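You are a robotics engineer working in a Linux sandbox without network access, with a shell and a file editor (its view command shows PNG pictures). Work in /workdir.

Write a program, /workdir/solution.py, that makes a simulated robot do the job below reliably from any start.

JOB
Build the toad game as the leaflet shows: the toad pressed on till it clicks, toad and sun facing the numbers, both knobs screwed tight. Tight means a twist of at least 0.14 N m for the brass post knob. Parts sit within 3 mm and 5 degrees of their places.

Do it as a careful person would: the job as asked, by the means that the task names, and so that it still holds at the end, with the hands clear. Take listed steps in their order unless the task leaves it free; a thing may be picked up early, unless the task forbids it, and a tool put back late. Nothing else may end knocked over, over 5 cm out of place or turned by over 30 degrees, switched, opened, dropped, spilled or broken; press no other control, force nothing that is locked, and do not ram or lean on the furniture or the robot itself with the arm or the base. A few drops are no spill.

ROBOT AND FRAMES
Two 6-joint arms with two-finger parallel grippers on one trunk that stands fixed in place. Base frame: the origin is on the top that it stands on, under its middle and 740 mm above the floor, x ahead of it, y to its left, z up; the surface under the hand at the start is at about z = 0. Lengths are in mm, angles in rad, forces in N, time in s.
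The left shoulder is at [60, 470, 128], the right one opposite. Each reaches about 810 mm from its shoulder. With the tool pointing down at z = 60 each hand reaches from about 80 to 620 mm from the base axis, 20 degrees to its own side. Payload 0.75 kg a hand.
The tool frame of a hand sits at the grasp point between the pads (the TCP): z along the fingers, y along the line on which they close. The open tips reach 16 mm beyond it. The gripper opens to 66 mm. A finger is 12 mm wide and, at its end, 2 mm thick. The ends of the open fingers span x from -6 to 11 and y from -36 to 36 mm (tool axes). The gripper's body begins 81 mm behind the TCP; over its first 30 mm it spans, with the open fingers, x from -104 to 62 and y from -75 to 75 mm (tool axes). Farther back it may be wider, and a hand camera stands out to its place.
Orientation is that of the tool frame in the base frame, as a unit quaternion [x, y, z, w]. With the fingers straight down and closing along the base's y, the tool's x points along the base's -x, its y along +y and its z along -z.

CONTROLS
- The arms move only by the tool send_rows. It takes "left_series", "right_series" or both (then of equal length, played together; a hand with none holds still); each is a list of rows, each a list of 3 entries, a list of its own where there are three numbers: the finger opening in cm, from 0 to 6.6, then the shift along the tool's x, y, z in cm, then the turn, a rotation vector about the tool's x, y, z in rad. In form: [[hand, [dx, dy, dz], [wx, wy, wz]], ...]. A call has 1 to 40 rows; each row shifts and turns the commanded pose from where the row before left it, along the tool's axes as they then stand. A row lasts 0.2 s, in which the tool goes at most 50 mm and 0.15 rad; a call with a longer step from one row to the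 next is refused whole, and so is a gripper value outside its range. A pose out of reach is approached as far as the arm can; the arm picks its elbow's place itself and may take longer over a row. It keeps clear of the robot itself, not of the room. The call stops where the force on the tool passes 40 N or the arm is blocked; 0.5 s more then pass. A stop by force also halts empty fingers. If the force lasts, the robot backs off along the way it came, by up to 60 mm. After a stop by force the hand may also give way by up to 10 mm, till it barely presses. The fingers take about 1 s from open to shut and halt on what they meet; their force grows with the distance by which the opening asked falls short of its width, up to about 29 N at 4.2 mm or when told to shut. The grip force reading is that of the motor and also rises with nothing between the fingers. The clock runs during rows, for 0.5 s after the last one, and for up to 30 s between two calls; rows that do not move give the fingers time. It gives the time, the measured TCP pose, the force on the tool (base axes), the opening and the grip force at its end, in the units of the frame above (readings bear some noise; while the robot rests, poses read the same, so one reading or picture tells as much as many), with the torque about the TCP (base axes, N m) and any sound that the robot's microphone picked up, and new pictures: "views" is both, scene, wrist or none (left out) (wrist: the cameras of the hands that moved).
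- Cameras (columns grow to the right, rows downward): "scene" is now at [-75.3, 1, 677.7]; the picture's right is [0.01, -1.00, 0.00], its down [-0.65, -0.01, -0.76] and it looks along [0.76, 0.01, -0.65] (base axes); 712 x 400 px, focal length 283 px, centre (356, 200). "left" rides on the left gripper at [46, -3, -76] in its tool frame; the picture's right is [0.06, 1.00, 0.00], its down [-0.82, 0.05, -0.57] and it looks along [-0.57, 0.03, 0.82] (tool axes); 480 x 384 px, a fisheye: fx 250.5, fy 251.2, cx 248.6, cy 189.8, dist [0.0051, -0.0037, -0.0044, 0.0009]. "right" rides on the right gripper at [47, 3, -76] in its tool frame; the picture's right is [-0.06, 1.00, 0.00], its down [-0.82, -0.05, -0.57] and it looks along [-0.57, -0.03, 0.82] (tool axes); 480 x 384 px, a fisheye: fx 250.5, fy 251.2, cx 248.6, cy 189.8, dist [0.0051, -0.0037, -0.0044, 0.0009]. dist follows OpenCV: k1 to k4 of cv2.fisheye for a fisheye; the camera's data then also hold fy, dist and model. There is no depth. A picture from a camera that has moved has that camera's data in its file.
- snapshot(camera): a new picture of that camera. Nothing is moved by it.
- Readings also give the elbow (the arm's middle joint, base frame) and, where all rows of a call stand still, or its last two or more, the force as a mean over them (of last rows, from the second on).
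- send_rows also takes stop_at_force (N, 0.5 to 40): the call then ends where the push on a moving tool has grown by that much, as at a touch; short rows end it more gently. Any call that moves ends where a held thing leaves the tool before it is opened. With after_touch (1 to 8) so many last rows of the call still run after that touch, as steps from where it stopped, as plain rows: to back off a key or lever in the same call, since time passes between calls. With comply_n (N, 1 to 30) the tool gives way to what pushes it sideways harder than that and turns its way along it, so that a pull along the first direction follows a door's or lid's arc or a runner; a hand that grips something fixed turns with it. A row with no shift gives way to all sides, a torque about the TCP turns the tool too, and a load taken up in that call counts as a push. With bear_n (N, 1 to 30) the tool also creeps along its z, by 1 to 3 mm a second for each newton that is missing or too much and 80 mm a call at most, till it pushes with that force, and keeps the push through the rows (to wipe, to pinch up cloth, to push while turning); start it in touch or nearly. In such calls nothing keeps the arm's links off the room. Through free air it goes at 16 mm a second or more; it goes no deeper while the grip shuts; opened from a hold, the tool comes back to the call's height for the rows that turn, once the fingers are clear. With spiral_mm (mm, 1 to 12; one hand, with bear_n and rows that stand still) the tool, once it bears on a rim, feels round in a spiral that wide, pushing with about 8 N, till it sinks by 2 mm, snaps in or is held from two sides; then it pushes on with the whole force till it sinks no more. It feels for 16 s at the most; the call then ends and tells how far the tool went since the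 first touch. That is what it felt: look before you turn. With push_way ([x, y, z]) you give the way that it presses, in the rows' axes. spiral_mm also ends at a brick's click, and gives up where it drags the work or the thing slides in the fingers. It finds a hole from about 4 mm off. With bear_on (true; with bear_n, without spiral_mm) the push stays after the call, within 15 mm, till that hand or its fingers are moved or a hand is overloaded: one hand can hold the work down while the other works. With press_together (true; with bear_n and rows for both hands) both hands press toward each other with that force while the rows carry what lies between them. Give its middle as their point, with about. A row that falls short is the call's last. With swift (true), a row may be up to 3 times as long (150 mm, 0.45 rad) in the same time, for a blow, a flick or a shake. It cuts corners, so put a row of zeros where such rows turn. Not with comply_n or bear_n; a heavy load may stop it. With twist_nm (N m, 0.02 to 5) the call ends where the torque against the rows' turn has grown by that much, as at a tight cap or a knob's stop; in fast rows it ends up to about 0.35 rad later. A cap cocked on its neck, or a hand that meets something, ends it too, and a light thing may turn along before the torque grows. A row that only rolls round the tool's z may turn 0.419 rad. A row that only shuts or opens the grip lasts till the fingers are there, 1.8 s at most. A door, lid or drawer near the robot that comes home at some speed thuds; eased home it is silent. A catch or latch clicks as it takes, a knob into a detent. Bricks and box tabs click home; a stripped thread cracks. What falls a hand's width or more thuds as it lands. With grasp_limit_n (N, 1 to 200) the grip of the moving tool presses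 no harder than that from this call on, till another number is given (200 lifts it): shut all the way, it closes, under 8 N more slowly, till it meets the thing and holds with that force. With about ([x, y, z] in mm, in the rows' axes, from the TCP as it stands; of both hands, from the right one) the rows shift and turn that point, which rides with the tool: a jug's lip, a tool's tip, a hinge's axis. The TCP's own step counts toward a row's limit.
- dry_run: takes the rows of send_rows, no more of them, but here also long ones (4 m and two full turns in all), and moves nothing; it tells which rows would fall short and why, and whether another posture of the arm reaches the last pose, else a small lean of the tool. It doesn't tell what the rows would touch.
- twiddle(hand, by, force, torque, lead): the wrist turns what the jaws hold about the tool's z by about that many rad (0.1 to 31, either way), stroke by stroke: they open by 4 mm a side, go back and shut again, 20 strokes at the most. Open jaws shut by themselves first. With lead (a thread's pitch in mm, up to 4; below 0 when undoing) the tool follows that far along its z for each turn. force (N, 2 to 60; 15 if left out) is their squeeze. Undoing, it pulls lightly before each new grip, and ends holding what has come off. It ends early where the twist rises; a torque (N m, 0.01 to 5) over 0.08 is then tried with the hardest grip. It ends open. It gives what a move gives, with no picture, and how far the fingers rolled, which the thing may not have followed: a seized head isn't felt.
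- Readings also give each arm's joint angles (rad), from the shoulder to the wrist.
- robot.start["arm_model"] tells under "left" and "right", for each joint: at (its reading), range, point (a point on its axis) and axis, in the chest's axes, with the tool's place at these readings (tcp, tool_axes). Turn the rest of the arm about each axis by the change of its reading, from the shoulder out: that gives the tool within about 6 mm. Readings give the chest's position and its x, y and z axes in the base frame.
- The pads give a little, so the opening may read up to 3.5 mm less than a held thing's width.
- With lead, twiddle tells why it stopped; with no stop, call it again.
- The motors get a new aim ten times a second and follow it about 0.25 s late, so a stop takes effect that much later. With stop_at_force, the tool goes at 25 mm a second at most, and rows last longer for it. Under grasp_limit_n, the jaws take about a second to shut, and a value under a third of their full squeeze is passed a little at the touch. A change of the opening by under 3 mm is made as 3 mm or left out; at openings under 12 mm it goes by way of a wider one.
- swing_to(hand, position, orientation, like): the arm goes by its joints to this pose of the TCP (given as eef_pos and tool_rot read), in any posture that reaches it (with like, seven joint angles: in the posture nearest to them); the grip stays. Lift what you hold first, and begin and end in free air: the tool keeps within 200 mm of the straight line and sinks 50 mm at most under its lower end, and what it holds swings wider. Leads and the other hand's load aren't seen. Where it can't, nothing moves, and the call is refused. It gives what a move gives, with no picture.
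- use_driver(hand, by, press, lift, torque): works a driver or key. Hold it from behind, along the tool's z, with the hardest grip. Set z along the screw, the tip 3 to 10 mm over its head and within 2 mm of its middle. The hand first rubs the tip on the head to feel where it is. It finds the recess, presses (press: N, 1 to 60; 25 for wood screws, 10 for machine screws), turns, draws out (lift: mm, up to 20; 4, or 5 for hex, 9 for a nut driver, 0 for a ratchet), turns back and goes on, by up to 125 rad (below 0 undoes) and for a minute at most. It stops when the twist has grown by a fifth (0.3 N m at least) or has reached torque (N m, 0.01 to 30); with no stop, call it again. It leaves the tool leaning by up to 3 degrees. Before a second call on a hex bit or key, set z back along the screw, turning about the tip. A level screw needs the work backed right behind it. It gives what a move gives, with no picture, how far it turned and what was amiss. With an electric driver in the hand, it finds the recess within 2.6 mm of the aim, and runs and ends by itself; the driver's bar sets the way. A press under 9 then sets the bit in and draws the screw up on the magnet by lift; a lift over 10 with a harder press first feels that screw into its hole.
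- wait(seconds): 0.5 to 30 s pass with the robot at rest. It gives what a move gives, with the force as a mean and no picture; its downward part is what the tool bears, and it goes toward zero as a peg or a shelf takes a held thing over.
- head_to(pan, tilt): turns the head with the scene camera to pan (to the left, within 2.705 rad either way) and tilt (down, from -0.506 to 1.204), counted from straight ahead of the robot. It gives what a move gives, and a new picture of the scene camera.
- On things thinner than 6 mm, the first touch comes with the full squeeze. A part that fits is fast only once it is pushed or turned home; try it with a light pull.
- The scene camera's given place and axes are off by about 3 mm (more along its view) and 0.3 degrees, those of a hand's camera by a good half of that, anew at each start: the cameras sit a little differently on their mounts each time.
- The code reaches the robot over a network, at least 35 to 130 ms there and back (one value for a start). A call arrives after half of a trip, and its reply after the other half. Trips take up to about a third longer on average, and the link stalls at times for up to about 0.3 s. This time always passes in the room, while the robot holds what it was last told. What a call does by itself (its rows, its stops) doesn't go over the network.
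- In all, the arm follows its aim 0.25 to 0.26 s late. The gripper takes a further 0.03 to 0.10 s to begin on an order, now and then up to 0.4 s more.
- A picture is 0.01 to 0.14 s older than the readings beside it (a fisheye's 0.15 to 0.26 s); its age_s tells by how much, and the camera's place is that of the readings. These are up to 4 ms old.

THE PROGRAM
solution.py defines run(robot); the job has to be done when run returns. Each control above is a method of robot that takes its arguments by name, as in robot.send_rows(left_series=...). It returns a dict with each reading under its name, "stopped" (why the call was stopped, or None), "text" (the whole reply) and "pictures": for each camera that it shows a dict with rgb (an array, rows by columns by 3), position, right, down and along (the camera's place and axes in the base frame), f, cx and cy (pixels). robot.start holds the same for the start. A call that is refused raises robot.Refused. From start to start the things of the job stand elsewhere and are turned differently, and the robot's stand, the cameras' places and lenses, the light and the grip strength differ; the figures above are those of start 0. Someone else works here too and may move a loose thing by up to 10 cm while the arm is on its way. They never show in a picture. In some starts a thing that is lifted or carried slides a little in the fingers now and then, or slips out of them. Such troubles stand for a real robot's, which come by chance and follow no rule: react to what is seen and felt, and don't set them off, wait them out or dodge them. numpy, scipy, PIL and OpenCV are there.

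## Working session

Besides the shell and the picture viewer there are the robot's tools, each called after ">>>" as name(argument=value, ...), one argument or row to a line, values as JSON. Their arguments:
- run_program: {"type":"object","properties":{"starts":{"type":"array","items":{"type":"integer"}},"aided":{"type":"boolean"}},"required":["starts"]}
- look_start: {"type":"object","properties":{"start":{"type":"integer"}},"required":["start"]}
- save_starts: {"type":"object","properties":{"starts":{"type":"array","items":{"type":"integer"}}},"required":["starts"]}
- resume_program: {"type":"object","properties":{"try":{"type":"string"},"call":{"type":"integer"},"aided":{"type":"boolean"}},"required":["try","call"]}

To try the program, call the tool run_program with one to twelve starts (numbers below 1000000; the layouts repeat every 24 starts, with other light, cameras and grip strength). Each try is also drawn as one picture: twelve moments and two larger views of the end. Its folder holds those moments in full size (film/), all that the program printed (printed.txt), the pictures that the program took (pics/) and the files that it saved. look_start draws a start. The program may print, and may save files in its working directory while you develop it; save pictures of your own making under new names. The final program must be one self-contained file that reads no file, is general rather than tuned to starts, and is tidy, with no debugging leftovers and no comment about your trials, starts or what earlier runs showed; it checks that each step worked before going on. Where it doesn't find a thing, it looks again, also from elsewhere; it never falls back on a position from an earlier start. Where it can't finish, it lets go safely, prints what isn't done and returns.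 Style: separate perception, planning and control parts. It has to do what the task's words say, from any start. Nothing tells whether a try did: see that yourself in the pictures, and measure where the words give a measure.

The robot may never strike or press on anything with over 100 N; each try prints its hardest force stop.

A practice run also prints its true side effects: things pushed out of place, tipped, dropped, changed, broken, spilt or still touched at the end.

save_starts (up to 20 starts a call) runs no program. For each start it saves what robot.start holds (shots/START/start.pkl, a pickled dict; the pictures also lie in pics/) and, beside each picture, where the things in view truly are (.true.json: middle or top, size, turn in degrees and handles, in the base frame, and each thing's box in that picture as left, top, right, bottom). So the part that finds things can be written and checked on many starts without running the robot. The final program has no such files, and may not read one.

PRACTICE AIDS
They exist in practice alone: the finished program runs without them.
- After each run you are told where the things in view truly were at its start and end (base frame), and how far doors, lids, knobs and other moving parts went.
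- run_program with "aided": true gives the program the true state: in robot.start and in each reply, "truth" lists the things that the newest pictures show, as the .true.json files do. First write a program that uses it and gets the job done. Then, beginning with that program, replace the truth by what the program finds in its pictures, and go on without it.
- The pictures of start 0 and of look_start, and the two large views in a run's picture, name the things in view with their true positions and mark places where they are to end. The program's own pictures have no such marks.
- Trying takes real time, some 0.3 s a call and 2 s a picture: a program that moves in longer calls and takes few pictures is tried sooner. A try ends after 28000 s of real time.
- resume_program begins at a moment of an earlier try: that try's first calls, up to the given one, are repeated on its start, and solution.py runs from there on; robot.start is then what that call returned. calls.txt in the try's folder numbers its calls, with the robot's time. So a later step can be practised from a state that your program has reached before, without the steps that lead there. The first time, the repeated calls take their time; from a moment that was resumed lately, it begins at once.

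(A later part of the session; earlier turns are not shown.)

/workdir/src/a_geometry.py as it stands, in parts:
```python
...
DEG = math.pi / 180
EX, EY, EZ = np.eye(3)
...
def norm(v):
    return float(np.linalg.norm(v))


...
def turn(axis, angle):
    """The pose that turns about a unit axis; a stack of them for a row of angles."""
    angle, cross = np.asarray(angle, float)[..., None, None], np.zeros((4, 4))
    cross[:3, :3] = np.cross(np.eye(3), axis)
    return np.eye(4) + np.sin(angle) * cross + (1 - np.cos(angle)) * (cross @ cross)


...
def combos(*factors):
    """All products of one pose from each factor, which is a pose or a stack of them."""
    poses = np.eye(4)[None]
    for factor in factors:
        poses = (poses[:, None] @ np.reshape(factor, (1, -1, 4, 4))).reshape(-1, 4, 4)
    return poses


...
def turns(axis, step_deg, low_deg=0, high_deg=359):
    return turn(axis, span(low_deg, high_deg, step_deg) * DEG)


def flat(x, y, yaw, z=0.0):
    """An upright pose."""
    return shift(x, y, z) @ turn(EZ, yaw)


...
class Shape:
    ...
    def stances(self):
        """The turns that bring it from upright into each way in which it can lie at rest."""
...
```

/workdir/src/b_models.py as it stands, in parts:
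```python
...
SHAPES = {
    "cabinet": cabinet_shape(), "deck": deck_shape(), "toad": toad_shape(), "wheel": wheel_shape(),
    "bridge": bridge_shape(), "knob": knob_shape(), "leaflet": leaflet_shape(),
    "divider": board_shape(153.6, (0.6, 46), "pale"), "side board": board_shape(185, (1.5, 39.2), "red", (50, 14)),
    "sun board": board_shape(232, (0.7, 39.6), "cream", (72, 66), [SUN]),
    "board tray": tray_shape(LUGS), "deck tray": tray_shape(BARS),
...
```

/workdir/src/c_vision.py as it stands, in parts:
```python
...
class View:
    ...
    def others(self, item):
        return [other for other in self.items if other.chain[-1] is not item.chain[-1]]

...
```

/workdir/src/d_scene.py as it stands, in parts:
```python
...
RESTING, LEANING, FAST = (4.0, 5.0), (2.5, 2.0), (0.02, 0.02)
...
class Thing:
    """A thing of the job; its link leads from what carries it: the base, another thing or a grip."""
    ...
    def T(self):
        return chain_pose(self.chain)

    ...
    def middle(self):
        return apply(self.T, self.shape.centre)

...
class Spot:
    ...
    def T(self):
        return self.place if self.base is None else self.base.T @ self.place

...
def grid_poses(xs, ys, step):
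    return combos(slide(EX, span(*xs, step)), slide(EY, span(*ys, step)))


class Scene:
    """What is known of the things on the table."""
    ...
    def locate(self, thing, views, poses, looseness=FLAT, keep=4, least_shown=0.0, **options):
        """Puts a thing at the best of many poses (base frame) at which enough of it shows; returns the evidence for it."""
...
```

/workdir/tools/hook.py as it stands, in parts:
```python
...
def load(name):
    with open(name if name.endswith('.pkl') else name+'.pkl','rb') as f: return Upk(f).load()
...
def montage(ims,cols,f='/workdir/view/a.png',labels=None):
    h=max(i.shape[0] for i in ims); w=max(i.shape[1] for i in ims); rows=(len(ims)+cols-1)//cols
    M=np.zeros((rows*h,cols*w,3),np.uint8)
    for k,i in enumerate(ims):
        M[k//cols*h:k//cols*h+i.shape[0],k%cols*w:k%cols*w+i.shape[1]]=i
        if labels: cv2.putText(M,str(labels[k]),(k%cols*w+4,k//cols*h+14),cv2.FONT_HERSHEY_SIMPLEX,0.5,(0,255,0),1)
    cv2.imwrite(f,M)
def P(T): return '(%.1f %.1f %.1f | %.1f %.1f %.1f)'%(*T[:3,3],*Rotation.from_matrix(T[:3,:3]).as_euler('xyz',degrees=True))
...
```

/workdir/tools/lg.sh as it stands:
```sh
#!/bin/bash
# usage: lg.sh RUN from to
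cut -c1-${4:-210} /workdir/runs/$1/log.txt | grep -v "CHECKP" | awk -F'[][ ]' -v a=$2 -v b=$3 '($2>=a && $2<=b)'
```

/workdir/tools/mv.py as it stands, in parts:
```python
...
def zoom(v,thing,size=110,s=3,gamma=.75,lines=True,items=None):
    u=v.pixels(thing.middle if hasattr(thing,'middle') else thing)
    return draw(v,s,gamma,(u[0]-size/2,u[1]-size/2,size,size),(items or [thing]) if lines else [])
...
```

```bash
cd /workdir; cat > /tmp/b1.py <<'E'
exec(open('/workdir/tools/mv.py').read())
ims=[];lab=[]
for n in (20,41,45,679,689,692,697,702):
    try: v=load('/workdir/runs/061_start261/v%03d'%n)
    except Exception as e: print(n,e); continue
    ths=[i for i in v.items if isinstance(i,Thing) and i.kind=='bridge']
    if n<600:
        th=Thing('bridge',flat(579.3,293,115*DEG,5))
    else: th=[t for t in ths if not t.link.pinned][0]
    ims+=[zoom(v,th,100 if n<600 else 200,4 if n<600 else 2,lines=False),zoom(v,th,100 if n<600 else 200,4 if n<600 else 2,items=[th])]; lab+=[n,'%.0f mm'%norm(th.middle-v.T[:3,3])]
montage(ims,4,labels=lab)
E
python3 /tmp/b1.py
```

```text
(no output)
```

View /workdir/view/a.png

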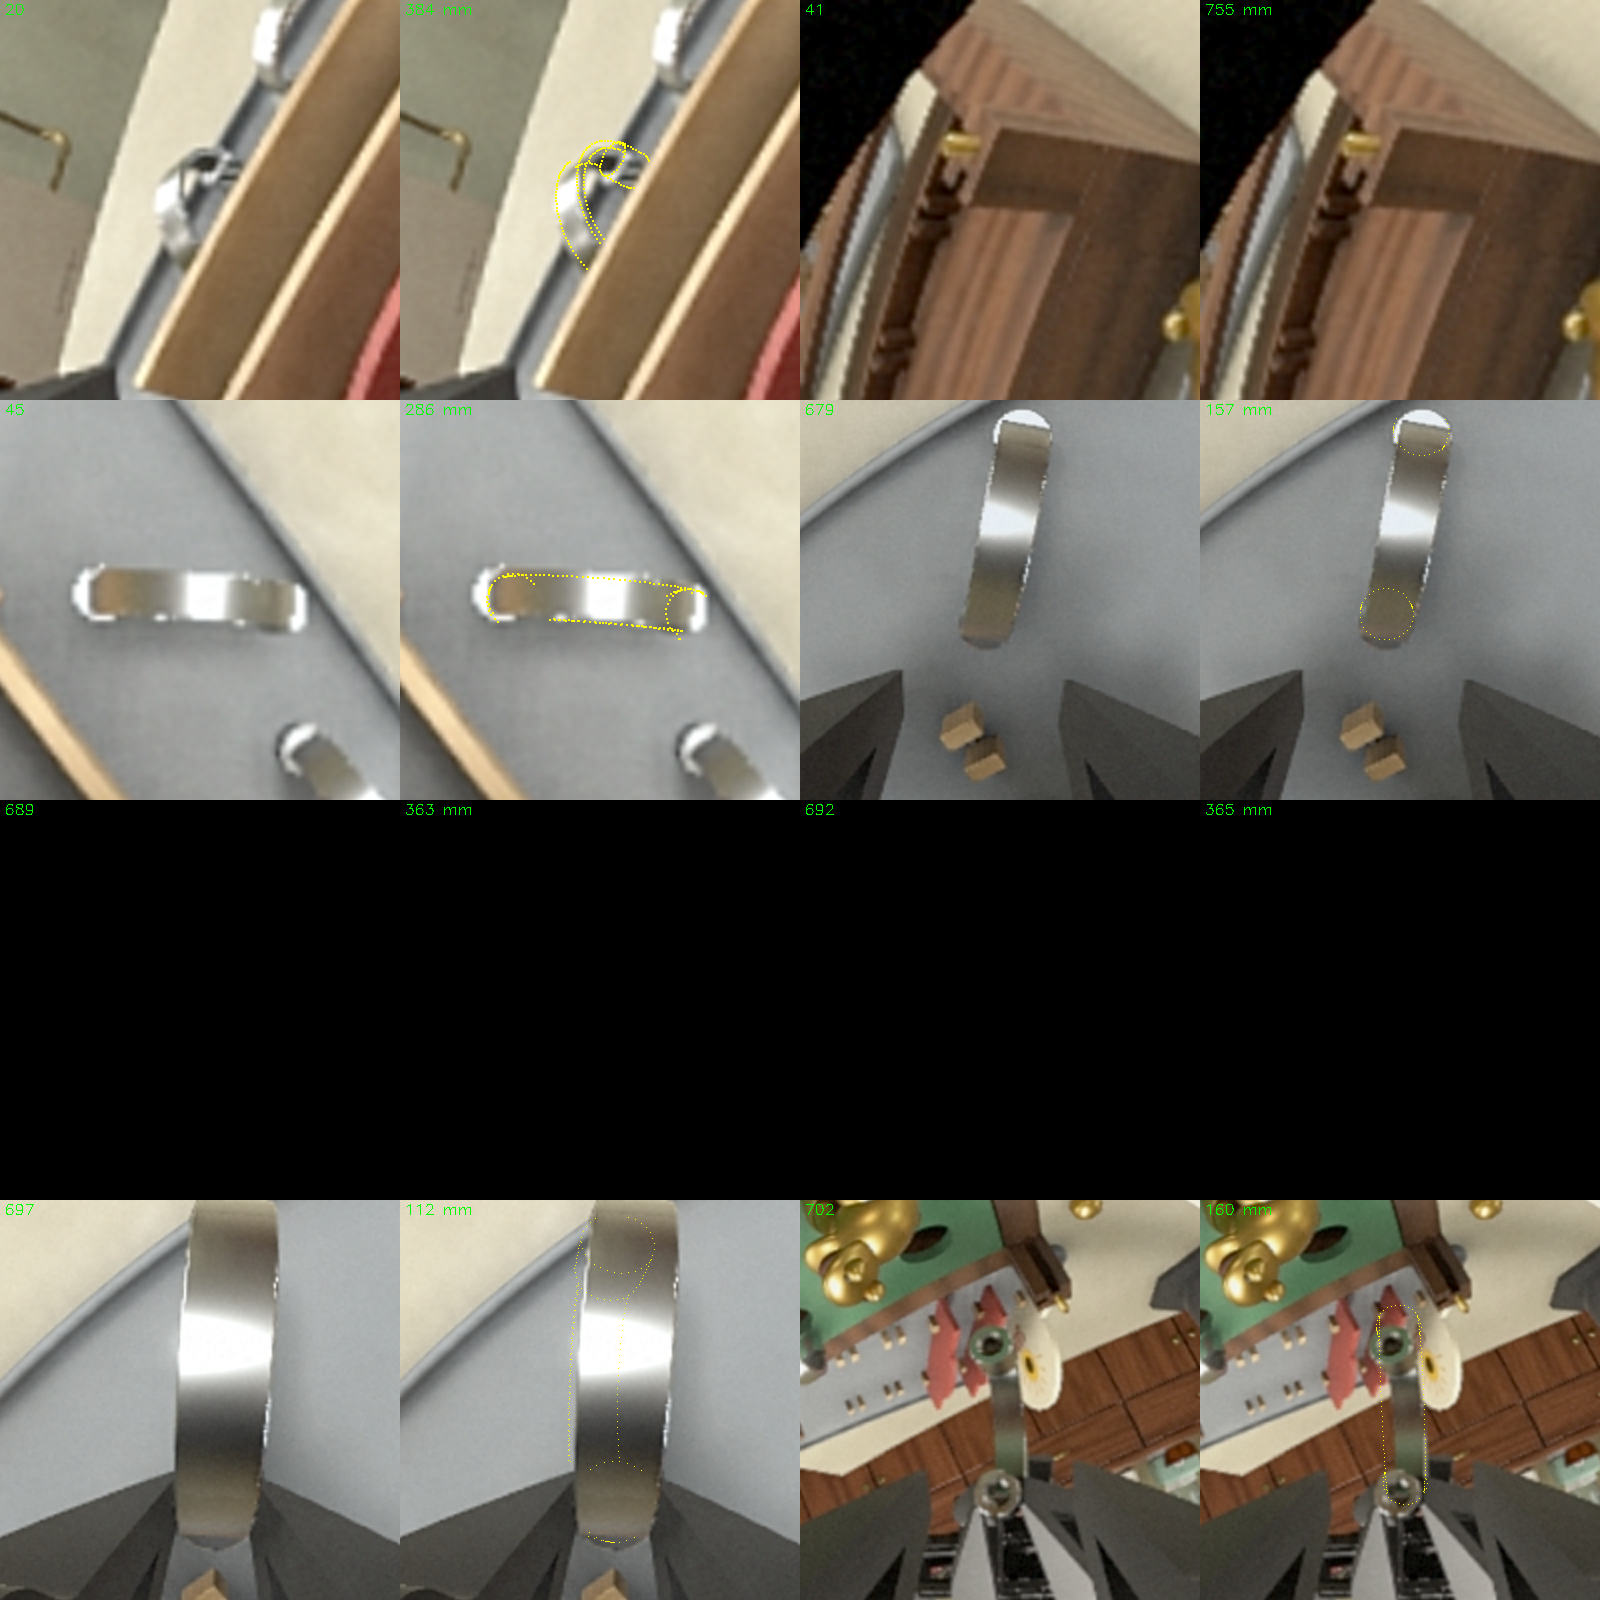

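```bash
cd /workdir; grep -h "search bridge" runs/0[45]*/log.txt runs/06*/log.txt | awk '{print $0}' | sed 's/.*search bridge//' | python3 -c "
import sys,re
import collections
c=collections.Counter()
for l in sys.stdin:
    m=re.findall(r'-?[0-9.]+',l)
    if 'True' in l: 
        z,rx,ry=float(m[2]),float(m[3]),float(m[4]); c[(round(z/4)*4,round(abs(rx)/15)*15,round(abs(ry)/15)*15)]+=1
print(c)"
python3 - <<'E'
import json,glob,collections
c=collections.Counter()
for f in sorted(glob.glob('/workdir/shots/*/pics/*scene*.true.json')+glob.glob('/workdir/shots/*/*scene*.true.json')):
    d=json.load(open(f)); d=d.get('things',d) if isinstance(d,dict) else d
    for t in d:
        if 'bridge' in t['name']: c[(t.get('tilt'),tuple(t.get('foot_top_z',())))]+=1
print(c)
E
grep -h "true bridge" runs/0[45]*/log.txt runs/06*/log.txt | grep "^\[[0-9][0-9] " | sed 's/.*\] \(-\?[0-9.]* [0-9]* \[.*\]\) believed.*/\1/' | awk '{print $2,$3,$4}' | sort | uniq -c; grep -n "def stances" -A22 src/a_geometry.py
```

```text
Counter({(4, 0, 0): 60, (0, 0, 0): 5, (0, 15, 0): 1, (8, 90, 0): 1, (8, 0, 0): 1, (-4, 0, 0): 1, (4, 0, 15): 1, (40, 180, 0): 1})
Counter({(0, (5.0, 42.0)): 55, (6, (0.0, 43.0)): 17, (0, (0.0, 37.0)): 6, (94, (-1.0, 16.0)): 2})
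      3 0 [0.0, 37.0]
     46 0 [5.0, 42.0]
     14 6 [0.0, 43.0]
      1 94 [-1.0, 16.0]
269:    def stances(self):
270-        """The turns that bring it from upright into each way in which it can lie at rest."""
271-        planes = ConvexHull(self.corners).equations
272-        heights, downs = -(planes[:, :3] @ self.skin.mean(0) + planes[:, 3]), [-EZ]
273-        for height, down in sorted(zip(heights, planes[:, :3]), key=lambda pair: pair[0]):
274-            steady = np.all(height * (planes[:, :3] @ down) < heights + 1e-3)
275-            if steady and max(S[:3, :3] @ down @ other for S in self.symmetries for other in downs) < math.cos(18 * DEG):
276-                downs.append(down)
277-        return np.array([turn(unit(np.cross(down + 1e-6, -EZ)), math.acos(np.clip(-down[2], -1, 1))) for down in downs])
278-
279-    def laid(self, turns):
280-        """Poses with these turns in which it touches z = 0, with its middle over the origin."""
281-        offsets = np.c_[apply(turns, [self.centre])[:, 0, :2], apply(turns, self.corners)[..., 2].min(1)]
282-        return np.array([moved(T, -offset) for T, offset in zip(turns, offsets)])
283-
284-    def hit(self, eye, rays):
285-        """The least t at which each ray eye + t * ray meets the shape; inf where it misses."""
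286-        nearest = np.full(len(rays), np.inf)
287-        ways = unit(rays)
288-
289-        def passing(body, index):
290-            offset = body.centre - eye
291-            return index[offset @ offset - np.maximum(ways[index] @ offset, 0) ** 2 < body.radius ** 2]
```

```bash
cd /workdir; cat src/f_planner.py; cat src/g_routes.py
```

```text
def edge_information(view, item):
    """What a view would tell of an item's pose: 6 x 6, for shifts and for turns times its radius."""
    index, extent = view.edges(item)
    shape = item.shape
    sight = shape.point[index] - apply(inv(item.T), view.T[:3, 3])
    across = unit(np.cross(shape.direction[index], sight))
    rows = np.c_[across, np.cross(shape.point[index] - shape.centre, across) / shape.radius]
    rows *= view.picture.focal[0] / np.linalg.norm(sight, axis=1)[:, None]
    return rows.T @ (rows * extent[:, None]) / 10


POST_OPENING, POST_RISE, BACK_OFF, LIFT = 44.0, 55.0, 50.0, 25.0
# How far a hand that holds a thing otherwise than planned may seem to reach into what it sets it on.
GRAZE = 2.5


def glide(A, B, swing=None, spacing=12.0):
    """Upright poses from A to B; the yaw changes by `swing`, or else the short way."""
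    swing = wrap(yaw_of(B) - yaw_of(A)) if swing is None else swing
    count = math.ceil(max(norm(B[:2, 3] - A[:2, 3]), 170 * abs(swing)) / spacing) + 1
    poses = turn(EZ, yaw_of(A) + np.linspace(0, swing, count))
    poses[:, :2, 3] = np.linspace(A[:2, 3], B[:2, 3], count)
    return poses


def leading(flags):
    """How many of the flags along the last axis are true before the first false one."""
    return np.cumprod(flags, axis=-1).sum(-1)


class Planner:
    """Chooses postures, paths and grasps for the arms among the things of the scene."""
    GAZE, PULL_COST = 17 * DEG, 3.0

    def __init__(self, scene, arms):
        self.scene, self.arms, self.random = scene, arms, np.random.default_rng(0)

    def other(self, arm):
        return self.arms[arm is self.arms[0]]

    def obstacles(self, arm=None, without=(), later=()):
        """The trunk and what stands on the table; with an arm, also the other arm and its load, now and in later postures."""
        placed = [(TRUNK_SHAPE, np.eye(4))] + [(thing.shape, thing.T) for thing in self.scene.things if not thing.held and thing not in without]
        if arm is None:
            return Obstacles(placed)
        other = self.other(arm)
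        figure = other.figure(without)
        return Obstacles(placed, np.vstack([np.c_[figure.centres(q), figure.radii] for q in (other.posture, *later)]))

    def path(self, arm, goal):
        figure, obstacles = arm.figure(), self.obstacles(arm)
        return plan_path(figure, obstacles, arm.posture, goal) if obstacles.clearance(figure, goal)[0] > -2 else None

    def elbow_room(self, arm, poses):
        """The least free space between the arms when one has its tool at some poses."""
        other, postures = self.other(arm), np.array([arm.posture_for(T) for T in poses])
        mine, theirs = arm.figure(), other.figure()
        return min(np.min(cdist(centres, theirs.centres(other.posture)) - theirs.radii - mine.radii[:, None]) for centres in mine.centres(postures))

    def rise(self, arm):
        """By how much a hand has to go straight up for what it holds to be clear."""
        heights, obstacles = span(LIFT, 85, 5), self.obstacles()
        load = apply(arm.load.T, shape_balls(arm.load.shape)[:, :3])
        gaps = obstacles.gaps(load + heights[:, None, None] * EZ, 0.0).min(1)
        return heights[np.argmax(np.minimum(gaps, 7))]

    def roll_room(self, arm, thing, opening):
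        """How far a hand that is round a thing can turn back, and on, about its own axis."""
        angles = arm.linkage.signs[5] * np.outer((-1, 1), span(0.1, 5.6, 0.1)).ravel()
        postures = arm.posture_for(moved(arm.T, 12 * EZ)) + np.outer(angles, np.eye(6)[5])
        free = self.obstacles(arm, [thing]).clearance(Figure(arm.linkage, opening), postures) > 6
        return 0.1 * np.maximum(leading((free & (np.sign(angles) * postures[:, 5] < 2.65)).reshape(2, -1)), 1)

    def has_room(self, arm, T):
        """Whether an arm gets to a pose without touching anything but with its load."""
        posture = arm.posture_for(T)
        within = np.all((posture > JOINT_LOW - 0.05) & (posture < JOINT_HIGH + 0.05))
        return within and self.obstacles().clearance(Figure(arm.linkage, arm.opening), arm.linkage.joints(T, limited=False))[0] > -2 * GRAZE

    def gazes(self, arm, target, distances, lowest_deg, later=()):
        """Postures, clear of everything, in which the hand's camera has a point in the open part of its picture."""
        cameras = combos(pose(position=target), turns(EZ, 24), turns(EY, 13, 90 + lowest_deg, 180), turns(EZ, 30),
                         slide(-EZ, distances), turn(EX, -self.GAZE))
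        postures = arm.linkage.joints(cameras @ inv(arm.mount.T))
        postures = postures[np.isfinite(postures).all(1) & (np.abs(postures[:, 3]) < 1.5)]
        postures = postures[self.random.permutation(len(postures))[:500]]
        return postures[self.obstacles(arm, later=later).clearance(arm.figure(), postures) > 22]

    def viewpoint(self, arm, things, distances, lowest_deg, unlike=(), known=0.0, tries=30):
        """The posture from which the arm's camera tells most of some things, with a bonus for differing from others."""
        postures = self.gazes(arm, np.mean([thing.middle for thing in things], axis=0), distances, lowest_deg)
        if not len(postures):
            return None
        costs = joint_distance(postures, arm.posture) / 500
        if len(unlike):
            costs = -np.min([np.linalg.norm(postures - q, axis=1) for q in unlike], axis=0) * 3
        order = np.argsort(costs[:4 * tries])[:tries]
        items = self.scene.things + self.other(arm).items()

        def gain(posture):
            view = View(arm.picture, [Link(arm.linkage.tool(posture)), arm.mount], items, arm.blind())
            return np.mean([np.linalg.slogdet(np.eye(6) + known + edge_information(view, thing))[1] for thing in things]) / 2

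        return postures[max(order, key=lambda k: gain(postures[k]) - costs[k])]

    def watch_post(self, arm, thing, target, views, later=()):
        """The posture, on another side of a point than earlier views, from which the arm's camera adds most to them about a thing."""
        near = 85 + thing.shape.radius * 0.7
        choices = (self.gazes(arm, target, near + np.add(extra, (0, 30, 70)), 15, later) for extra in (0, 90, 180))
        postures = next((choice for choice in choices if len(choice) > 3), None)
        if postures is None:
            return None
        sides = unit(apply(arm.linkage.tool(postures), [arm.mount.T[:3, 3]])[:, 0] - target)
        likeness = np.max([sides @ unit(view.T[:3, 3] - target) for view in views], axis=0)
        postures = postures[likeness <= max(math.cos(30 * DEG), np.sort(likeness)[:8].max())]
        postures = postures[np.argsort(joint_distance(postures[:150], arm.posture))[:50]]
        known = sum(edge_information(view, thing) for view in views)
        items = self.scene.things + self.other(arm).items()

        def gain(posture):
            view = View(arm.picture, [Link(arm.linkage.tool(posture)), arm.mount], items, arm.blind())
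            blur = np.trace(np.linalg.inv(np.eye(6) + known + edge_information(view, thing)))
            return -math.log(blur) - joint_distance(posture, arm.posture) / 700

        return max(postures, key=gain)

    def outlook(self, arm, points):
        """The posture from which the arm's camera sees most of many points of the ground."""
        postures = self.gazes(arm, points.mean(0), (210, 260, 310), 50)[:24]
        items = self.scene.things + self.other(arm).items()

        def seen(posture):
            view = View(arm.picture, [Link(arm.linkage.tool(posture)), arm.mount], items, arm.blind())
            return np.mean(view.shows_well(points)) - joint_distance(posture, arm.posture) / 8000

        return max(postures, key=seen, default=None)

    def press_post(self, toad):
        """The arm, and the tool's pose on the toad, with which the fingertips best press on its back."""
        tools = pinches(shift(z=44), (90, 270), (-30, -20, 20, 30)) @ shift(z=-7)
        tools, obstacles, options = tools[tools[:, 1, 2] < 0], self.obstacles(without=[toad]), []
        for arm in self.arms:
            postures = arm.linkage.joints(np.array([toad.T @ shift(z=height) @ tools for height in (0, 35)]))
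            usable = np.isfinite(postures).all(axis=(0, 2)) & (obstacles.clearance(Figure(arm.linkage, 24), postures[0]) > 4)
            costs = strain(postures).max(0) + joint_distance(postures[0], arm.posture) / 200
            options += [(cost, arm, tool) for cost, tool in zip(costs[usable], tools[usable])]
        if not options:
            raise Trouble("no hand gets at the toad's back")
        return min(options, key=lambda option: option[0])[1:]

    def free_spot(self, arm):
        """A spot of the bare table, in easy reach and with room all round, on which an arm can set its load down."""
        shape, obstacles = arm.load.shape, self.obstacles(arm)
        laid = shape.laid(pose(arm.load.T[:3, :3])[None])[0]
        poses = combos(grid_poses((260, 560), (-500, 500), 25), turns(EZ, 40), flat(0, 0, yaw_of(laid)) if tilt_of(laid) < 10 * DEG else laid)
        postures = arm.linkage.joints(moved(poses, 12 * EZ) @ inv(arm.load.in_hand))
        room = obstacles.gaps(apply(poses, shape_balls(shape)[:, :3]), 0.0, table=-np.inf).min(1)
        reach = np.linalg.norm(poses[:, :2, 3] - arm.linkage.shoulder[:2], axis=1)
        merits = room + 5 * np.minimum(obstacles.clearance(arm.figure(), postures), 11) - 3 * strain(postures) - np.abs(reach - 320) / 15
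        merits += 3 * self.random.random(len(poses)) - joint_distance(postures, arm.posture) / 150
        return Spot(None, poses[np.argmax(np.nan_to_num(merits, nan=-np.inf))])

    def work_site(self):
        """Where the arms reach all of the cabinet: between the trays, its back to the robot, as near as there is room."""
        y = np.mean([tray.T[1, 3] for tray in self.scene.all("board tray", "deck tray")])
        poses = np.array([flat(x, y, math.pi / 2) for x in span(430, 470, 5)])
        return poses[np.argmax(np.r_[self.crowding(poses[:-1]) <= 12, True])]

    def crowding(self, poses):
        """For poses of the cabinet: how far it would push into the trays, and three times that for other things."""
        worst = np.zeros(len(poses))
        for thing in self.scene.things:
            if thing.kind != "cabinet" and thing.carrier is None:
                tray = thing.kind in FURNITURE
                points = apply(thing.T, shape_balls(thing.shape)[:, :3] if thing.kind in SMALL else thing.shape.point[::3])
                points = points[(points[:, 2] < STUD_Z) & (np.abs(points[:, 1] - poses[0, 1, 3]) < 300)]
                if len(points):
                    inside = np.min(SHAPES["cabinet"].high[:2] - np.abs(apply(inv(poses), points)[..., :2]), axis=2).max(1)
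                    worst += np.maximum(inside + 2, 0) if tray else 3 * np.maximum(inside + 8, 0)
        return worst

    def cabinet_tracks(self, goal):
        """Tracks along which the cabinet may slide to a goal: to a spot with room, round there, and on; by their cost."""
        start, options = self.scene.one("cabinet").T, []
        short = wrap(yaw_of(goal) - yaw_of(start))
        swings = (short, short - math.copysign(2 * math.pi, short))[:1 + (abs(short) > 140 * DEG)]
        for swing, spot in itertools.product(swings, [start, goal, *grid_poses((0, 120), (-45, 45), 15) @ goal]):
            first, last = (flat(*spot[:2, 3], yaw_of(T)) for T in (start, goal))
            track = np.vstack([glide(start, first), glide(first, last, swing)[1:], glide(last, goal)[1:]])
            options.append((self.crowding(track[::2]).max() + 0.25 * len(track) + 0.03 * spot[0, 3], track))
        return sorted(options, key=lambda option: option[0])

    def post_grips(self, track):
        """Grips on two posts, one for each arm, with which the cabinet can go farthest along a track; and how far."""
        cabinet, choices = self.scene.one("cabinet"), []
        grips = pinches([shift(*post, POST_Z - 20) for post in POSTS], (0, 90, 180, 270), (0, 20, -20, 35, -35))
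        carried = [thing for thing in self.scene.things if cabinet.link in thing.chain]
        others, own = self.obstacles(without=carried), Obstacles([(thing.shape, track[0] @ inv(cabinet.T) @ thing.T) for thing in carried])
        for arm in self.arms:
            figure, tools = Figure(arm.linkage, POST_OPENING), track[None] @ grips[:, None]
            postures, above = (arm.linkage.joints(moved(tools, height * EZ)) for height in (0, POST_RISE))
            steady = np.abs(np.diff(postures, axis=1, prepend=postures[:, :1])).max(2) < 0.35
            steady[:, 0] &= np.minimum(own.clearance(figure, postures[:, 0]), own.clearance(figure, above[:, 0])) > 3
            counts = leading(steady & np.isfinite(above).all(2))
            counts = [leading(others.clearance(figure, q[:count]) > 6) for q, count in zip(postures, counts)]
            choices.append([(count, grip, figure.centres(q[:count]), figure.radii) for count, grip, q in zip(counts, grips, postures) if count > 1])
        best, most = (0, None), 0
        pairs = sorted(itertools.product(*choices), key=lambda pair: -min(pair[0][0], pair[1][0]))
        for (count_a, grip_a, balls_a, radii), (count_b, grip_b, balls_b, _) in pairs:
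            lean = 0.5 * (grip_a[2, 2] + grip_b[2, 2] + 2) / (1 - math.cos(20 * DEG))
            if min(count_a, count_b) - lean > most and norm(grip_a[:2, 3] - grip_b[:2, 3]) > 100:
                count = leading([np.min(cdist(a, b) - radii - radii[:, None]) > 12 for a, b in zip(balls_a, balls_b)])
                if count - lean > most:
                    best, most = (count, (grip_a, grip_b)), count - lean
        return best

    def pulls_along(self, track):
        """The pulls, each a stretch and its grips, that take the cabinet along a track; None if it would get stuck."""
        count, grips = self.post_grips(track)
        if count == len(track):
            return [(track, grips)]
        later = self.pulls_along(track[count - 1:]) if count > 3 else None
        return later and [(track[:count], grips), *later]

    def next_pull(self, goal):
        """The first pull on the cabinet's best way to a goal."""
        best, least = None, math.inf
        for cost, track in self.cabinet_tracks(goal):
            if cost + self.PULL_COST * (best is not None and len(best) - 1) > least:
                break
            pulls = self.pulls_along(track)
            if pulls and cost + self.PULL_COST * len(pulls) < least:
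                best, least = pulls, cost + self.PULL_COST * len(pulls)
        if best is None:
            raise Trouble("there is no way to slide the cabinet to its place")
        return best[0]
Grasp = collections.namedtuple("Grasp", "pose width gape cost")
Hold = collections.namedtuple("Hold", "arm grasp")
Route = collections.namedtuple("Route", "cost hold way target taker", defaults=[None])


def pinches(places, yaws_deg, tilts_deg):
    """Tool poses that pinch from above at places: the line of closing is y turned by a yaw, and the hand leans about it."""
< truncated lines 244-253 >
...0, abs(x) / 80
        yield pinches(shift(x, 0, 12), yaws, span(90, 270, 30)), 6.0, 20.0, abs(x) / 80 + 1
        if top < 56 and abs(x) < 1 or top < 41:
            for face in SIGNS:
                lying = shift(x, 4.5 * face, top / 2) @ turn(EX, -face * math.pi / 2)
                yield pinches(lying, yaws, (0, 20, -20)), top, 16.0, abs(x) / 40 + 2


def part_pinches(kind):
    """Families of pinches on a thing: poses, width, spare opening, cost."""
    if kind == "deck":
        for z, cost in ((17.2, 0), (19, 1.5)):
            yield pinches(shift(0, 30, z), (0, 180), span(-30, 30, 7.5)), 14.0, 18.0, cost
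    elif kind == "toad":
        for z, cost in ((11.5, 0), (14, 0.3)):
            for skew in (0, 12, -12, 24, -24):
                yield pinches(shift(z=z), (90 + skew, 270 + skew), span(-40, 40, 10)), 45.2, 20.0, cost + abs(skew) / 8
        for skew in (0, 20, -20, 40, -40, 55, -55):
            yield pinches(shift(z=12.5), (90 + skew, 270 + skew), span(-60, 60, 15)), 45.2, 20.0, 2.5 + abs(skew) / 12
        for place, width, cost in (((0, 7, 22.5), 45.6, 4), ((0, -15, 47), 31.2, 8)):
            yield pinches(shift(*place), (90, 270), span(-60, 60, 15)), width, 18.0, cost
    elif kind == "wheel":
        for z, roll, cost in ((11, 0, 0), (13, 0, 0.5), (15, 0, 1.5), (14, 12, 2.5), (14, -12, 2.5)):
            yield pinches(shift(z=z) @ turn(EX, roll * DEG), 0, span(-40, 40, 10)), 21.6, 18.0, cost
        yield pinches(shift(z=WHEEL_HUB_Z) @ turn(EX, math.pi / 4) @ shift(z=11), (0, 180), span(-20, 20, 10)), 2.8, 13.0, 2
        yield pinches(combos(shift(28.5, 0, WHEEL_HUB_Z), turns(EX, 15, -45, 30), shift(z=2)), (0, 180), span(-60, 60, 20)), 4.4, 10.0, 5
    elif kind == "knob":
        for z, spare, cost in ((9.5, 16, 0), (11.5, 16, 0.5), (13.5, 9, 3), (15, 9, 6)):
            yield pinches(shift(z=z), 0, span(-50, 50, 10)) @ shift(PAD[0]), 25.4, spare, cost
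        yield pinches(shift(z=5), 0, span(60, 300, 30)), 25.4, 16.0, 2
        yield pinches(shift(z=9.3) @ turn(EX, math.pi / 2), (0, 180), (0, 30, -30)), 18.7, 16.0, 3
    elif kind == "bridge":
        yield pinches(shift(z=33), 0, span(-50, 50, 10)), 11.8, 18.0, 0
        for roll in (15, -15, 28, -28, 40, -40):
            yield pinches(shift(z=33) @ turn(EX, roll * DEG), 0, span(-30, 30, 15)), 12.0, 18.0, (roll / 15) ** 2
        for side, back in itertools.product(SIGNS, (2.5, 5.5)):
            foot = shift(26 * side, 0, 6.4)
            yield combos(foot, turns(EY, 20), pinches(shift(z=back), 0, 0)), 14.7, 16.0, 1.5 + back / 5
            yield combos(foot, turns(EZ, 45, -45, 45), turns(EX, 15, -150, 150), pinches(shift(z=back), 90, 0)), 14.7, 14.0, 1.5 + back / 5
    else:
        yield from board_pinches(SHAPES[kind])


@functools.cache
def grasps_of(kind):
    """The ways to take a thing, but for its symmetries, in which the open hand gets to it untouched."""
    grasps, shape = [], SHAPES[kind]
    for poses, width, spare, cost in part_pinches(kind):
        gape = min(width + spare, OPEN)
        balls = np.vstack([BODY_BALLS, finger_balls(width + (8 if kind == "toad" else 3))])
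        for T in poses:
            if min(np.min(shape.depth(apply(T @ shift(z=-back), balls[:, :3])) - balls[:, 3]) for back in (0, 10, 20)) > -0.5:
                grasps.append(Grasp(T, width, gape, cost))
    return grasps


def tight_grasps(kind, random):
    """Many grasps for a thing in a tight spot: a little off the usual ones, and with the fingers less open."""
    usual, grasps = grasps_of(kind), []
    for k in random.integers(len(usual), size=18000 // len(SHAPES[kind].symmetries)):
        step = random.uniform((-2, 0, -3.5, -0.14, -0.26, -0.14), (2, 0, 0, 0.14, 0.26, 0.14))
        T, width, gape, cost = usual[k]
        grasps.append(Grasp(T @ shift(*PAD) @ step_pose(step) @ shift(*-PAD), width, min(width + 10, gape), cost + 8 * norm(step[[3, 5]])))
    return grasps


def strain(postures):
    """How awkward postures are: near the joints' ends, or stretched out."""
    room = np.minimum(postures - JOINT_LOW, JOINT_HIGH - postures)
    return np.sum(np.exp(-room / 0.12), axis=-1) + 3 * np.exp(-room[..., 2] / 0.25)


def awkwardness(kind, grasp):
    """How ill a grasp suits the fitting of an upright thing."""
    lever, lean = norm(apply(grasp.pose, PAD)[:2]), math.acos(np.clip(-grasp.pose[2, 2], -1, 1))
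    if kind == "knob":
        return 0.0 if lean < 7 * DEG and norm(apply(grasp.pose, PAD * EZ)[:2]) < 3 else math.inf
    return lever / 12 * (kind != "deck") + (lean / (25 * DEG)) ** 2


def hindrance(kind, grasp):
    """How ill a grasp suits a further leg; it is worst if a small thing cannot be set down with it."""
    tips = finger_balls(grasp.gape)
    grounded = np.min(apply(grasp.pose, tips[:, :3])[:, 2] - tips[:, 3]) < 0.6 or grasp.pose[2, 2] > -0.4
    return 4 * (1 + grasp.pose[2, 2]) + 12 * (grounded and kind in SMALL)


class Router:
    """Finds the cheapest way of a thing to its goal: in one hand, by way of a resting place, or from hand to hand."""
    REST_COST, HANDOVER_COST, DETOUR_COST = 7.0, 7.0, 14.0

    def __init__(self, planner, thing, grasps=None):
        self.planner, self.thing, self.arms, self.obstacles = planner, thing, planner.arms, planner.obstacles(without=[thing])
        self.grasps = list(grasps or grasps_of(thing.kind))
        if thing.held:
            width = thing.carrier.width
            self.grasps.append(Grasp(inv(thing.in_hand), width, min(width + 14, OPEN), 0.0))
        self.poses = np.array([grasp.pose for grasp in self.grasps])
        self.symmetries = np.array(thing.shape.symmetries)
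        self.takes = np.array([grasp.cost for grasp in self.grasps], float)
        for failed in thing.failed_grasps:
            unlike = np.linalg.norm((self.symmetries[:, None] @ self.poses - failed) * (20, 20, 20, 1), axis=(2, 3)).min(0)
            self.takes += 5 * np.exp(-(unlike / 8) ** 2)
        self.retakes = np.where(np.arange(len(self.grasps)) < len(self.grasps) - thing.held, self.takes, np.inf)

    def holds(self, T, rise, checked=True):
        """For the thing at a pose, by arm and grasp: what it costs to be there, and which symmetry does best."""
        tools = combos(T, self.symmetries, self.poses)
        gapes = np.tile([grasp.gape for grasp in self.grasps], len(self.symmetries))
        margins = np.tile(np.where(self.retakes < np.inf, 1.0, -GRAZE), len(self.symmetries))
        costs = np.full((2, len(tools)), np.inf)
        down = np.flatnonzero(tools[:, 2, 2] < -0.4)
        stages = np.array([tools[down], tools[down] @ shift(z=-BACK_OFF), moved(tools[down], rise * EZ)])
        for arm, cost in zip(self.arms, costs):
            postures = arm.linkage.joints(stages)
            sound = np.abs(postures - postures[0]).max(axis=(0, 2)) < 0.8
            cost[down[sound]] = strain(postures[:, sound]).max(0) + 2 * (1 + tools[down[sound], 2, 2])
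            for gape in set(gapes[down[sound]]) if checked else ():
                figure, mine = Figure(arm.linkage, gape), sound & (gapes[down] == gape)
                gaps = self.obstacles.gaps(figure.centres(postures[0, mine]), figure.radii)
                tips = figure.radii < 2.6
                gap = np.minimum(gaps[:, tips].min(1) + 0.5, gaps[:, ~tips].min(1))
                free = gap > margins[down[mine]]
                gap[free] = np.minimum(gap[free], self.obstacles.clearance(figure, postures[1, mine][free]) - 2)
                cost[down[mine]] += np.where(gap > margins[down[mine]], 5 * np.exp(-gap.clip(0) / 2.5), np.inf)
        costs = costs.reshape(2, len(self.symmetries), -1)
        return costs.min(1), costs.argmin(1)

    def hold(self, a, g, symmetry):
        grasp = self.grasps[g]
        return Hold(self.arms[a], grasp._replace(pose=self.symmetries[symmetry] @ grasp.pose))

    def rests(self):
        """Upright poses on flat ground with room all round."""
        shape, xs, ys, cell, poses = self.thing.shape, (290, 660), (-400, 400), 2.5, []
        if self.thing.kind not in SMALL:
            return []
        grid = grid_poses(xs, ys, cell)[:, :3, 3]
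        grid[:, 2] = self.planner.scene.ground(grid)[0]
        heights = self.obstacles.floor(grid).reshape(len(span(*xs, cell)), -1)
        level = (ndimage.morphological_gradient(heights, 2) < 1) & (np.abs(heights - grid[:, 2].reshape(heights.shape)) < 1)
        distances = cell * ndimage.distance_transform_edt(np.pad(level, 1))[1:-1, 1:-1]
        for yaw in np.eye(4)[None] if self.thing.kind == "knob" else turns(EZ, 45, 0, 359 / min(len(shape.symmetries), 2)):
            outline = np.unique(np.round(apply(yaw, shape_balls(shape)[:, :3])[:, :2] / cell).astype(int), axis=0)
            room = np.min([np.roll(distances, -offset, (0, 1)) for offset in outline], axis=0).ravel()
            spots = grid[room > 4][np.argsort((np.abs(grid[:, 1]) + grid[:, 0] - 4 * np.minimum(room, 14))[room > 4])]
            while len(spots):
                poses.append(moved(yaw, spots[0]))
                spots = spots[np.linalg.norm(spots - spots[0], axis=1) > 10 + 0.12 * abs(spots[0, 1]) + 24 * (spots[0, 2] < 30)]
        return poses

    def by_rest(self, starts, ends):
        """By arm and grasp: the cost of going on by way of a resting place, and that place."""
        def onward(T, checked):
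            costs, symmetries = self.holds(T, LIFT, checked)
            return costs + self.REST_COST + np.min(costs + self.retakes + ends), symmetries

        best, places = np.full(ends.shape, np.inf), np.zeros((*ends.shape, 4, 4))
        hopes = [(np.min(starts + onward(T, False)[0]), T) for T in self.rests()]
        for hope, T in sorted(hopes, key=lambda pair: pair[0])[:60]:
            if hope >= np.min(starts + best):
                break
            costs, symmetries = onward(T, True)
            better = costs < best
            best[better], places[better] = costs[better], T @ self.symmetries[symmetries[better]]
        return best, places

    def apart(self, giver, taker):
        """Whether two hands can hold the thing together, and each can back off."""
        def balls(grasp):
            hand = np.vstack([BODY_BALLS, finger_balls(grasp.gape), finger_balls(grasp.width)])
            return apply(grasp.pose, hand[:, :3]), hand[:, 3], grasp.pose[:3, 2]

        (a, radii, way_a), (b, _, way_b) = balls(giver), balls(taker)
        needed = (radii + np.minimum(radii, 7))[:, None] + radii + np.minimum(radii, 7)
        return all(np.all(cdist(a - back_a * way_a, b - back_b * way_b) > needed) for back_a, back_b in ((0, 0), (25, 0), (0, 25)))

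    def meeting(self, giver, taker):
        """The cost and the pose at which the thing best passes from one hold to the other."""
        spins = np.array([pose(R) for R in Rotation.random(500, random_state=0).as_matrix()])
        spots = [shift(x, y, z) for x in (390, 470) for y in (-90, 0, 90) for z in (200, 270)]
        poses = combos(spots, np.vstack([turns(EZ, 10), spins]), shift(*-self.thing.shape.centre))
        costs, postures, figures = np.zeros(len(poses)), [], []
        for hold in (giver, taker):
            tools = poses @ hold.grasp.pose
            q = hold.arm.linkage.joints(np.array([tools, tools @ shift(z=-BACK_OFF)]))
            sound = np.abs(q[0] - q[1]).max(1) < 0.6
            costs += np.where(sound, strain(q).max(0) + 1.5 * (1 + tools[:, 2, 2]) + 0.4 * np.abs(q[0, :, 3]), np.inf)
            postures.append(q)
            figures.append(Figure(hold.arm.linkage, hold.grasp.gape, self.thing.shape, inv(hold.grasp.pose)))
        costs += poses[:, 2, 3] / 200
        for k in np.argsort(costs)[:40]:
            if costs[k] < np.inf and all(self.obstacles.clearance(figure, q[:, k]).min() > 25 for figure, q in zip(figures, postures)):
                a, b = (figure.centres(q[0, k])[:len(UPPER_BALLS) + len(FOREARM_BALLS)] for figure, q in zip(figures, postures))
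                if cdist(a, b).min() > 110:
                    return costs[k] / 2, poses[k]
        return np.inf, None

    def by_handover(self, starts, symmetries, ends):
        pairs = [(starts[a, i] + ends[1 - a, j], a, i, j) for a in (0, 1)
                 for i in np.flatnonzero(starts[a] < np.inf) for j in np.flatnonzero(ends[1 - a] < np.inf)]
        best, tried = Route(np.inf, None, None, None), 0
        for cost, a, i, j in sorted(pairs)[:6000]:
            if cost + self.HANDOVER_COST + 2 > best.cost or tried > 30:
                break
            giver = self.hold(a, i, symmetries[a, i])
            for taker in (self.hold(1 - a, j, k) for k in range(0, len(self.symmetries), len(self.symmetries) // 9 + 1)):
                if self.apart(giver.grasp, taker.grasp):
                    tried += 1
                    extra, T = self.meeting(giver, taker)
                    if cost + self.HANDOVER_COST + extra < best.cost:
                        best = Route(cost + self.HANDOVER_COST + extra, giver, "hand over", T, taker)
        return best

    def any_hold(self):
        """The cheapest hold on a thing that lies about, wherever it may lead."""
        costs, symmetries = self.holds(self.thing.T, LIFT)
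        a, g = np.unravel_index(np.argmin(costs + self.takes), costs.shape)
        if costs[a, g] == np.inf:
            raise Trouble(f"no hand gets at the {self.thing.kind}")
        return self.hold(a, g, symmetries[a, g])

    def route(self, goal, depth, last_way=None):
        """The hold to begin with and what to do with it next: fit the thing, rest it or hand it over; no way has no finite cost."""
        thing = self.thing
        if thing.held:
            starts, symmetries = np.full((2, len(self.grasps)), np.inf), np.zeros((2, len(self.grasps)), int)
            starts[self.arms.index(thing.carrier.arm), -1] = 0
        else:
            starts, symmetries = self.holds(thing.T, LIFT)
            starts += self.takes
        ends, turned = self.holds(goal, depth + 15)
        ends += [awkwardness(thing.kind, grasp) for grasp in self.grasps]

        def cheapest(way, costs, targets):
            a, g = np.unravel_index(np.argmin(starts + costs), costs.shape)
            return Route(starts[a, g] + costs[a, g], self.hold(a, g, symmetries[a, g]), way, targets[a, g])

        routes = [cheapest("fit", ends, goal @ self.symmetries[turned])]
        if routes[0].cost > starts.min() + ends.min() + self.REST_COST:
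            onward = self.DETOUR_COST + np.array([hindrance(thing.kind, grasp) for grasp in self.grasps])
            detours = np.minimum(ends, onward + np.minimum(ends.min(1, keepdims=True), self.DETOUR_COST))
            routes.append(cheapest("rest", *self.by_rest(starts, detours)))
            again = np.minimum(ends, detours + 2 * self.DETOUR_COST * (last_way == "hand over"))
            routes.append(self.by_handover(starts, symmetries, again + self.retakes))
        return min(routes, key=lambda route: route.cost)
```

```bash
cd /workdir; cat > /tmp/b2.py <<'E'
exec(open('/workdir/tools/mv.py').read())
R='/workdir/runs/061_start261/'
print([P(T) for T in SHAPES['bridge'].stances()])
import glob
for ns in ([45],[17,20,45],[679],[684]):
    vs=[load(R+'v%03d'%n) for n in ns]
    sc=Scene()
    for v in vs:
        v.items=[i for i in v.items if not(isinstance(i,Thing) and i.kind=='bridge' and i.middle[1]>260)]
    for name,T in (('up',flat(579.3,293,115*DEG,5)),('down',flat(579.3,293,115*DEG,41.6)@turn(EX,math.pi))):
        th=Thing('bridge',T)
        e=sc.locate(th,vs,combos(grid_poses((-6,6),(-6,6),2),T,turns(EZ,3,-9,9)),RESTING)
        print(ns,name,np.round(e,2),P(th.T))
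        for v in vs: v.items=v.others(th)
E
python3 /tmp/b2.py; tools/lg.sh 061_start261 1 46 200 | head -14
```

```text
['(0.0 0.0 0.0 | 0.0 0.0 0.0)', '(0.0 0.0 0.0 | -93.5 0.0 -0.0)', '(0.0 0.0 0.0 | -180.0 -4.7 180.0)']
[45] up [0.86 0.87] (578.6 297.5 3.4 | -0.5 0.3 115.1)
[45] down [0.72 0.88] (579.1 293.0 44.2 | 174.3 2.4 114.5)
[17, 20, 45] up [0.88 0.91] (580.8 294.7 2.8 | -1.8 -2.1 115.6)
[17, 20, 45] down [0.64 0.9 ] (574.6 299.0 35.7 | 169.8 -5.0 119.5)
[679] up [0.86 0.96] (576.5 297.5 4.2 | 0.9 0.6 116.2)
[679] down [0.55 0.95] (580.7 291.0 42.6 | -179.5 5.7 115.7)
[684] up [0.88 0.95] (577.3 296.9 4.3 | -0.1 1.3 116.1)
[684] down [0.53 0.91] (577.7 291.3 38.0 | 172.9 6.0 113.8)
[4 2 15] slow swing 4.7
[21 54 68] slow swing 2.3
[41 118 148] search toad True (560.2 -215.3 5.0 | 0.0 0.0 91.5) [0.84 0.87]
[41 118 150] search wheel True (458.7 -455.5 0.0 | 0.0 0.0 2.9) [0.84 0.93]
[41 118 151] search knob True (580.6 -362.9 5.0 | 0.0 0.0 0.1) [0.9  0.74]
[41 118 153] search knob True (562.9 -315.3 5.0 | 0.0 0.0 -0.2) [0.88 0.76]
[45 138 176] search bridge True (546.9 220.9 5.0 | 0.0 0.0 -113.5) [0.87 0.92]
[45 138 184] search bridge True (579.3 292.9 41.6 | 174.4 -2.5 115.3) [0.71 0.88]
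[45 138 185]   true cabinet [500.0, -20.0, 59.0] 171.0 0 [0.0, 117.0] believed (495.3 -21.6 0.0 | -0.0 0.0 171.0) [495. -22.  58.]
[45 138 185]   true deck [420.0, -295.0, 40.0] 90.0 0 [23.0, 57.0] believed (415.3 -297.2 23.0 | 0.0 -0.0 89.9) [ 415. -297.   40.]
[45 138 185]   true deck tray [470.0, -295.0, 12.0] 90.0 0 [0.0, 23.0] believed (465.7 -296.9 0.0 | 0.0 -0.0 89.8) [ 466. -297.   12.]
[45 138 185]   true board tray [467.0, 321.0, 10.0] 66.0 0 [0.0, 19.0] believed (463.9 323.0 -0.0 | 0.0 -0.0 66.4) [464. 323.   9.]
[45 138 185]   true sun board [356.0, 370.0, 58.0] 66.0 0 [5.0, 111.0] believed (351.2 371.9 5.0 | 0.0 -0.0 66.6) [351. 372.  58.]
[45 138 185]   true side board [398.0, 351.0, 32.0] 66.0 0 [5.0, 59.0] believed (393.6 353.2 5.0 | 0.0 -0.0 66.4) [394. 353.  32.]
```

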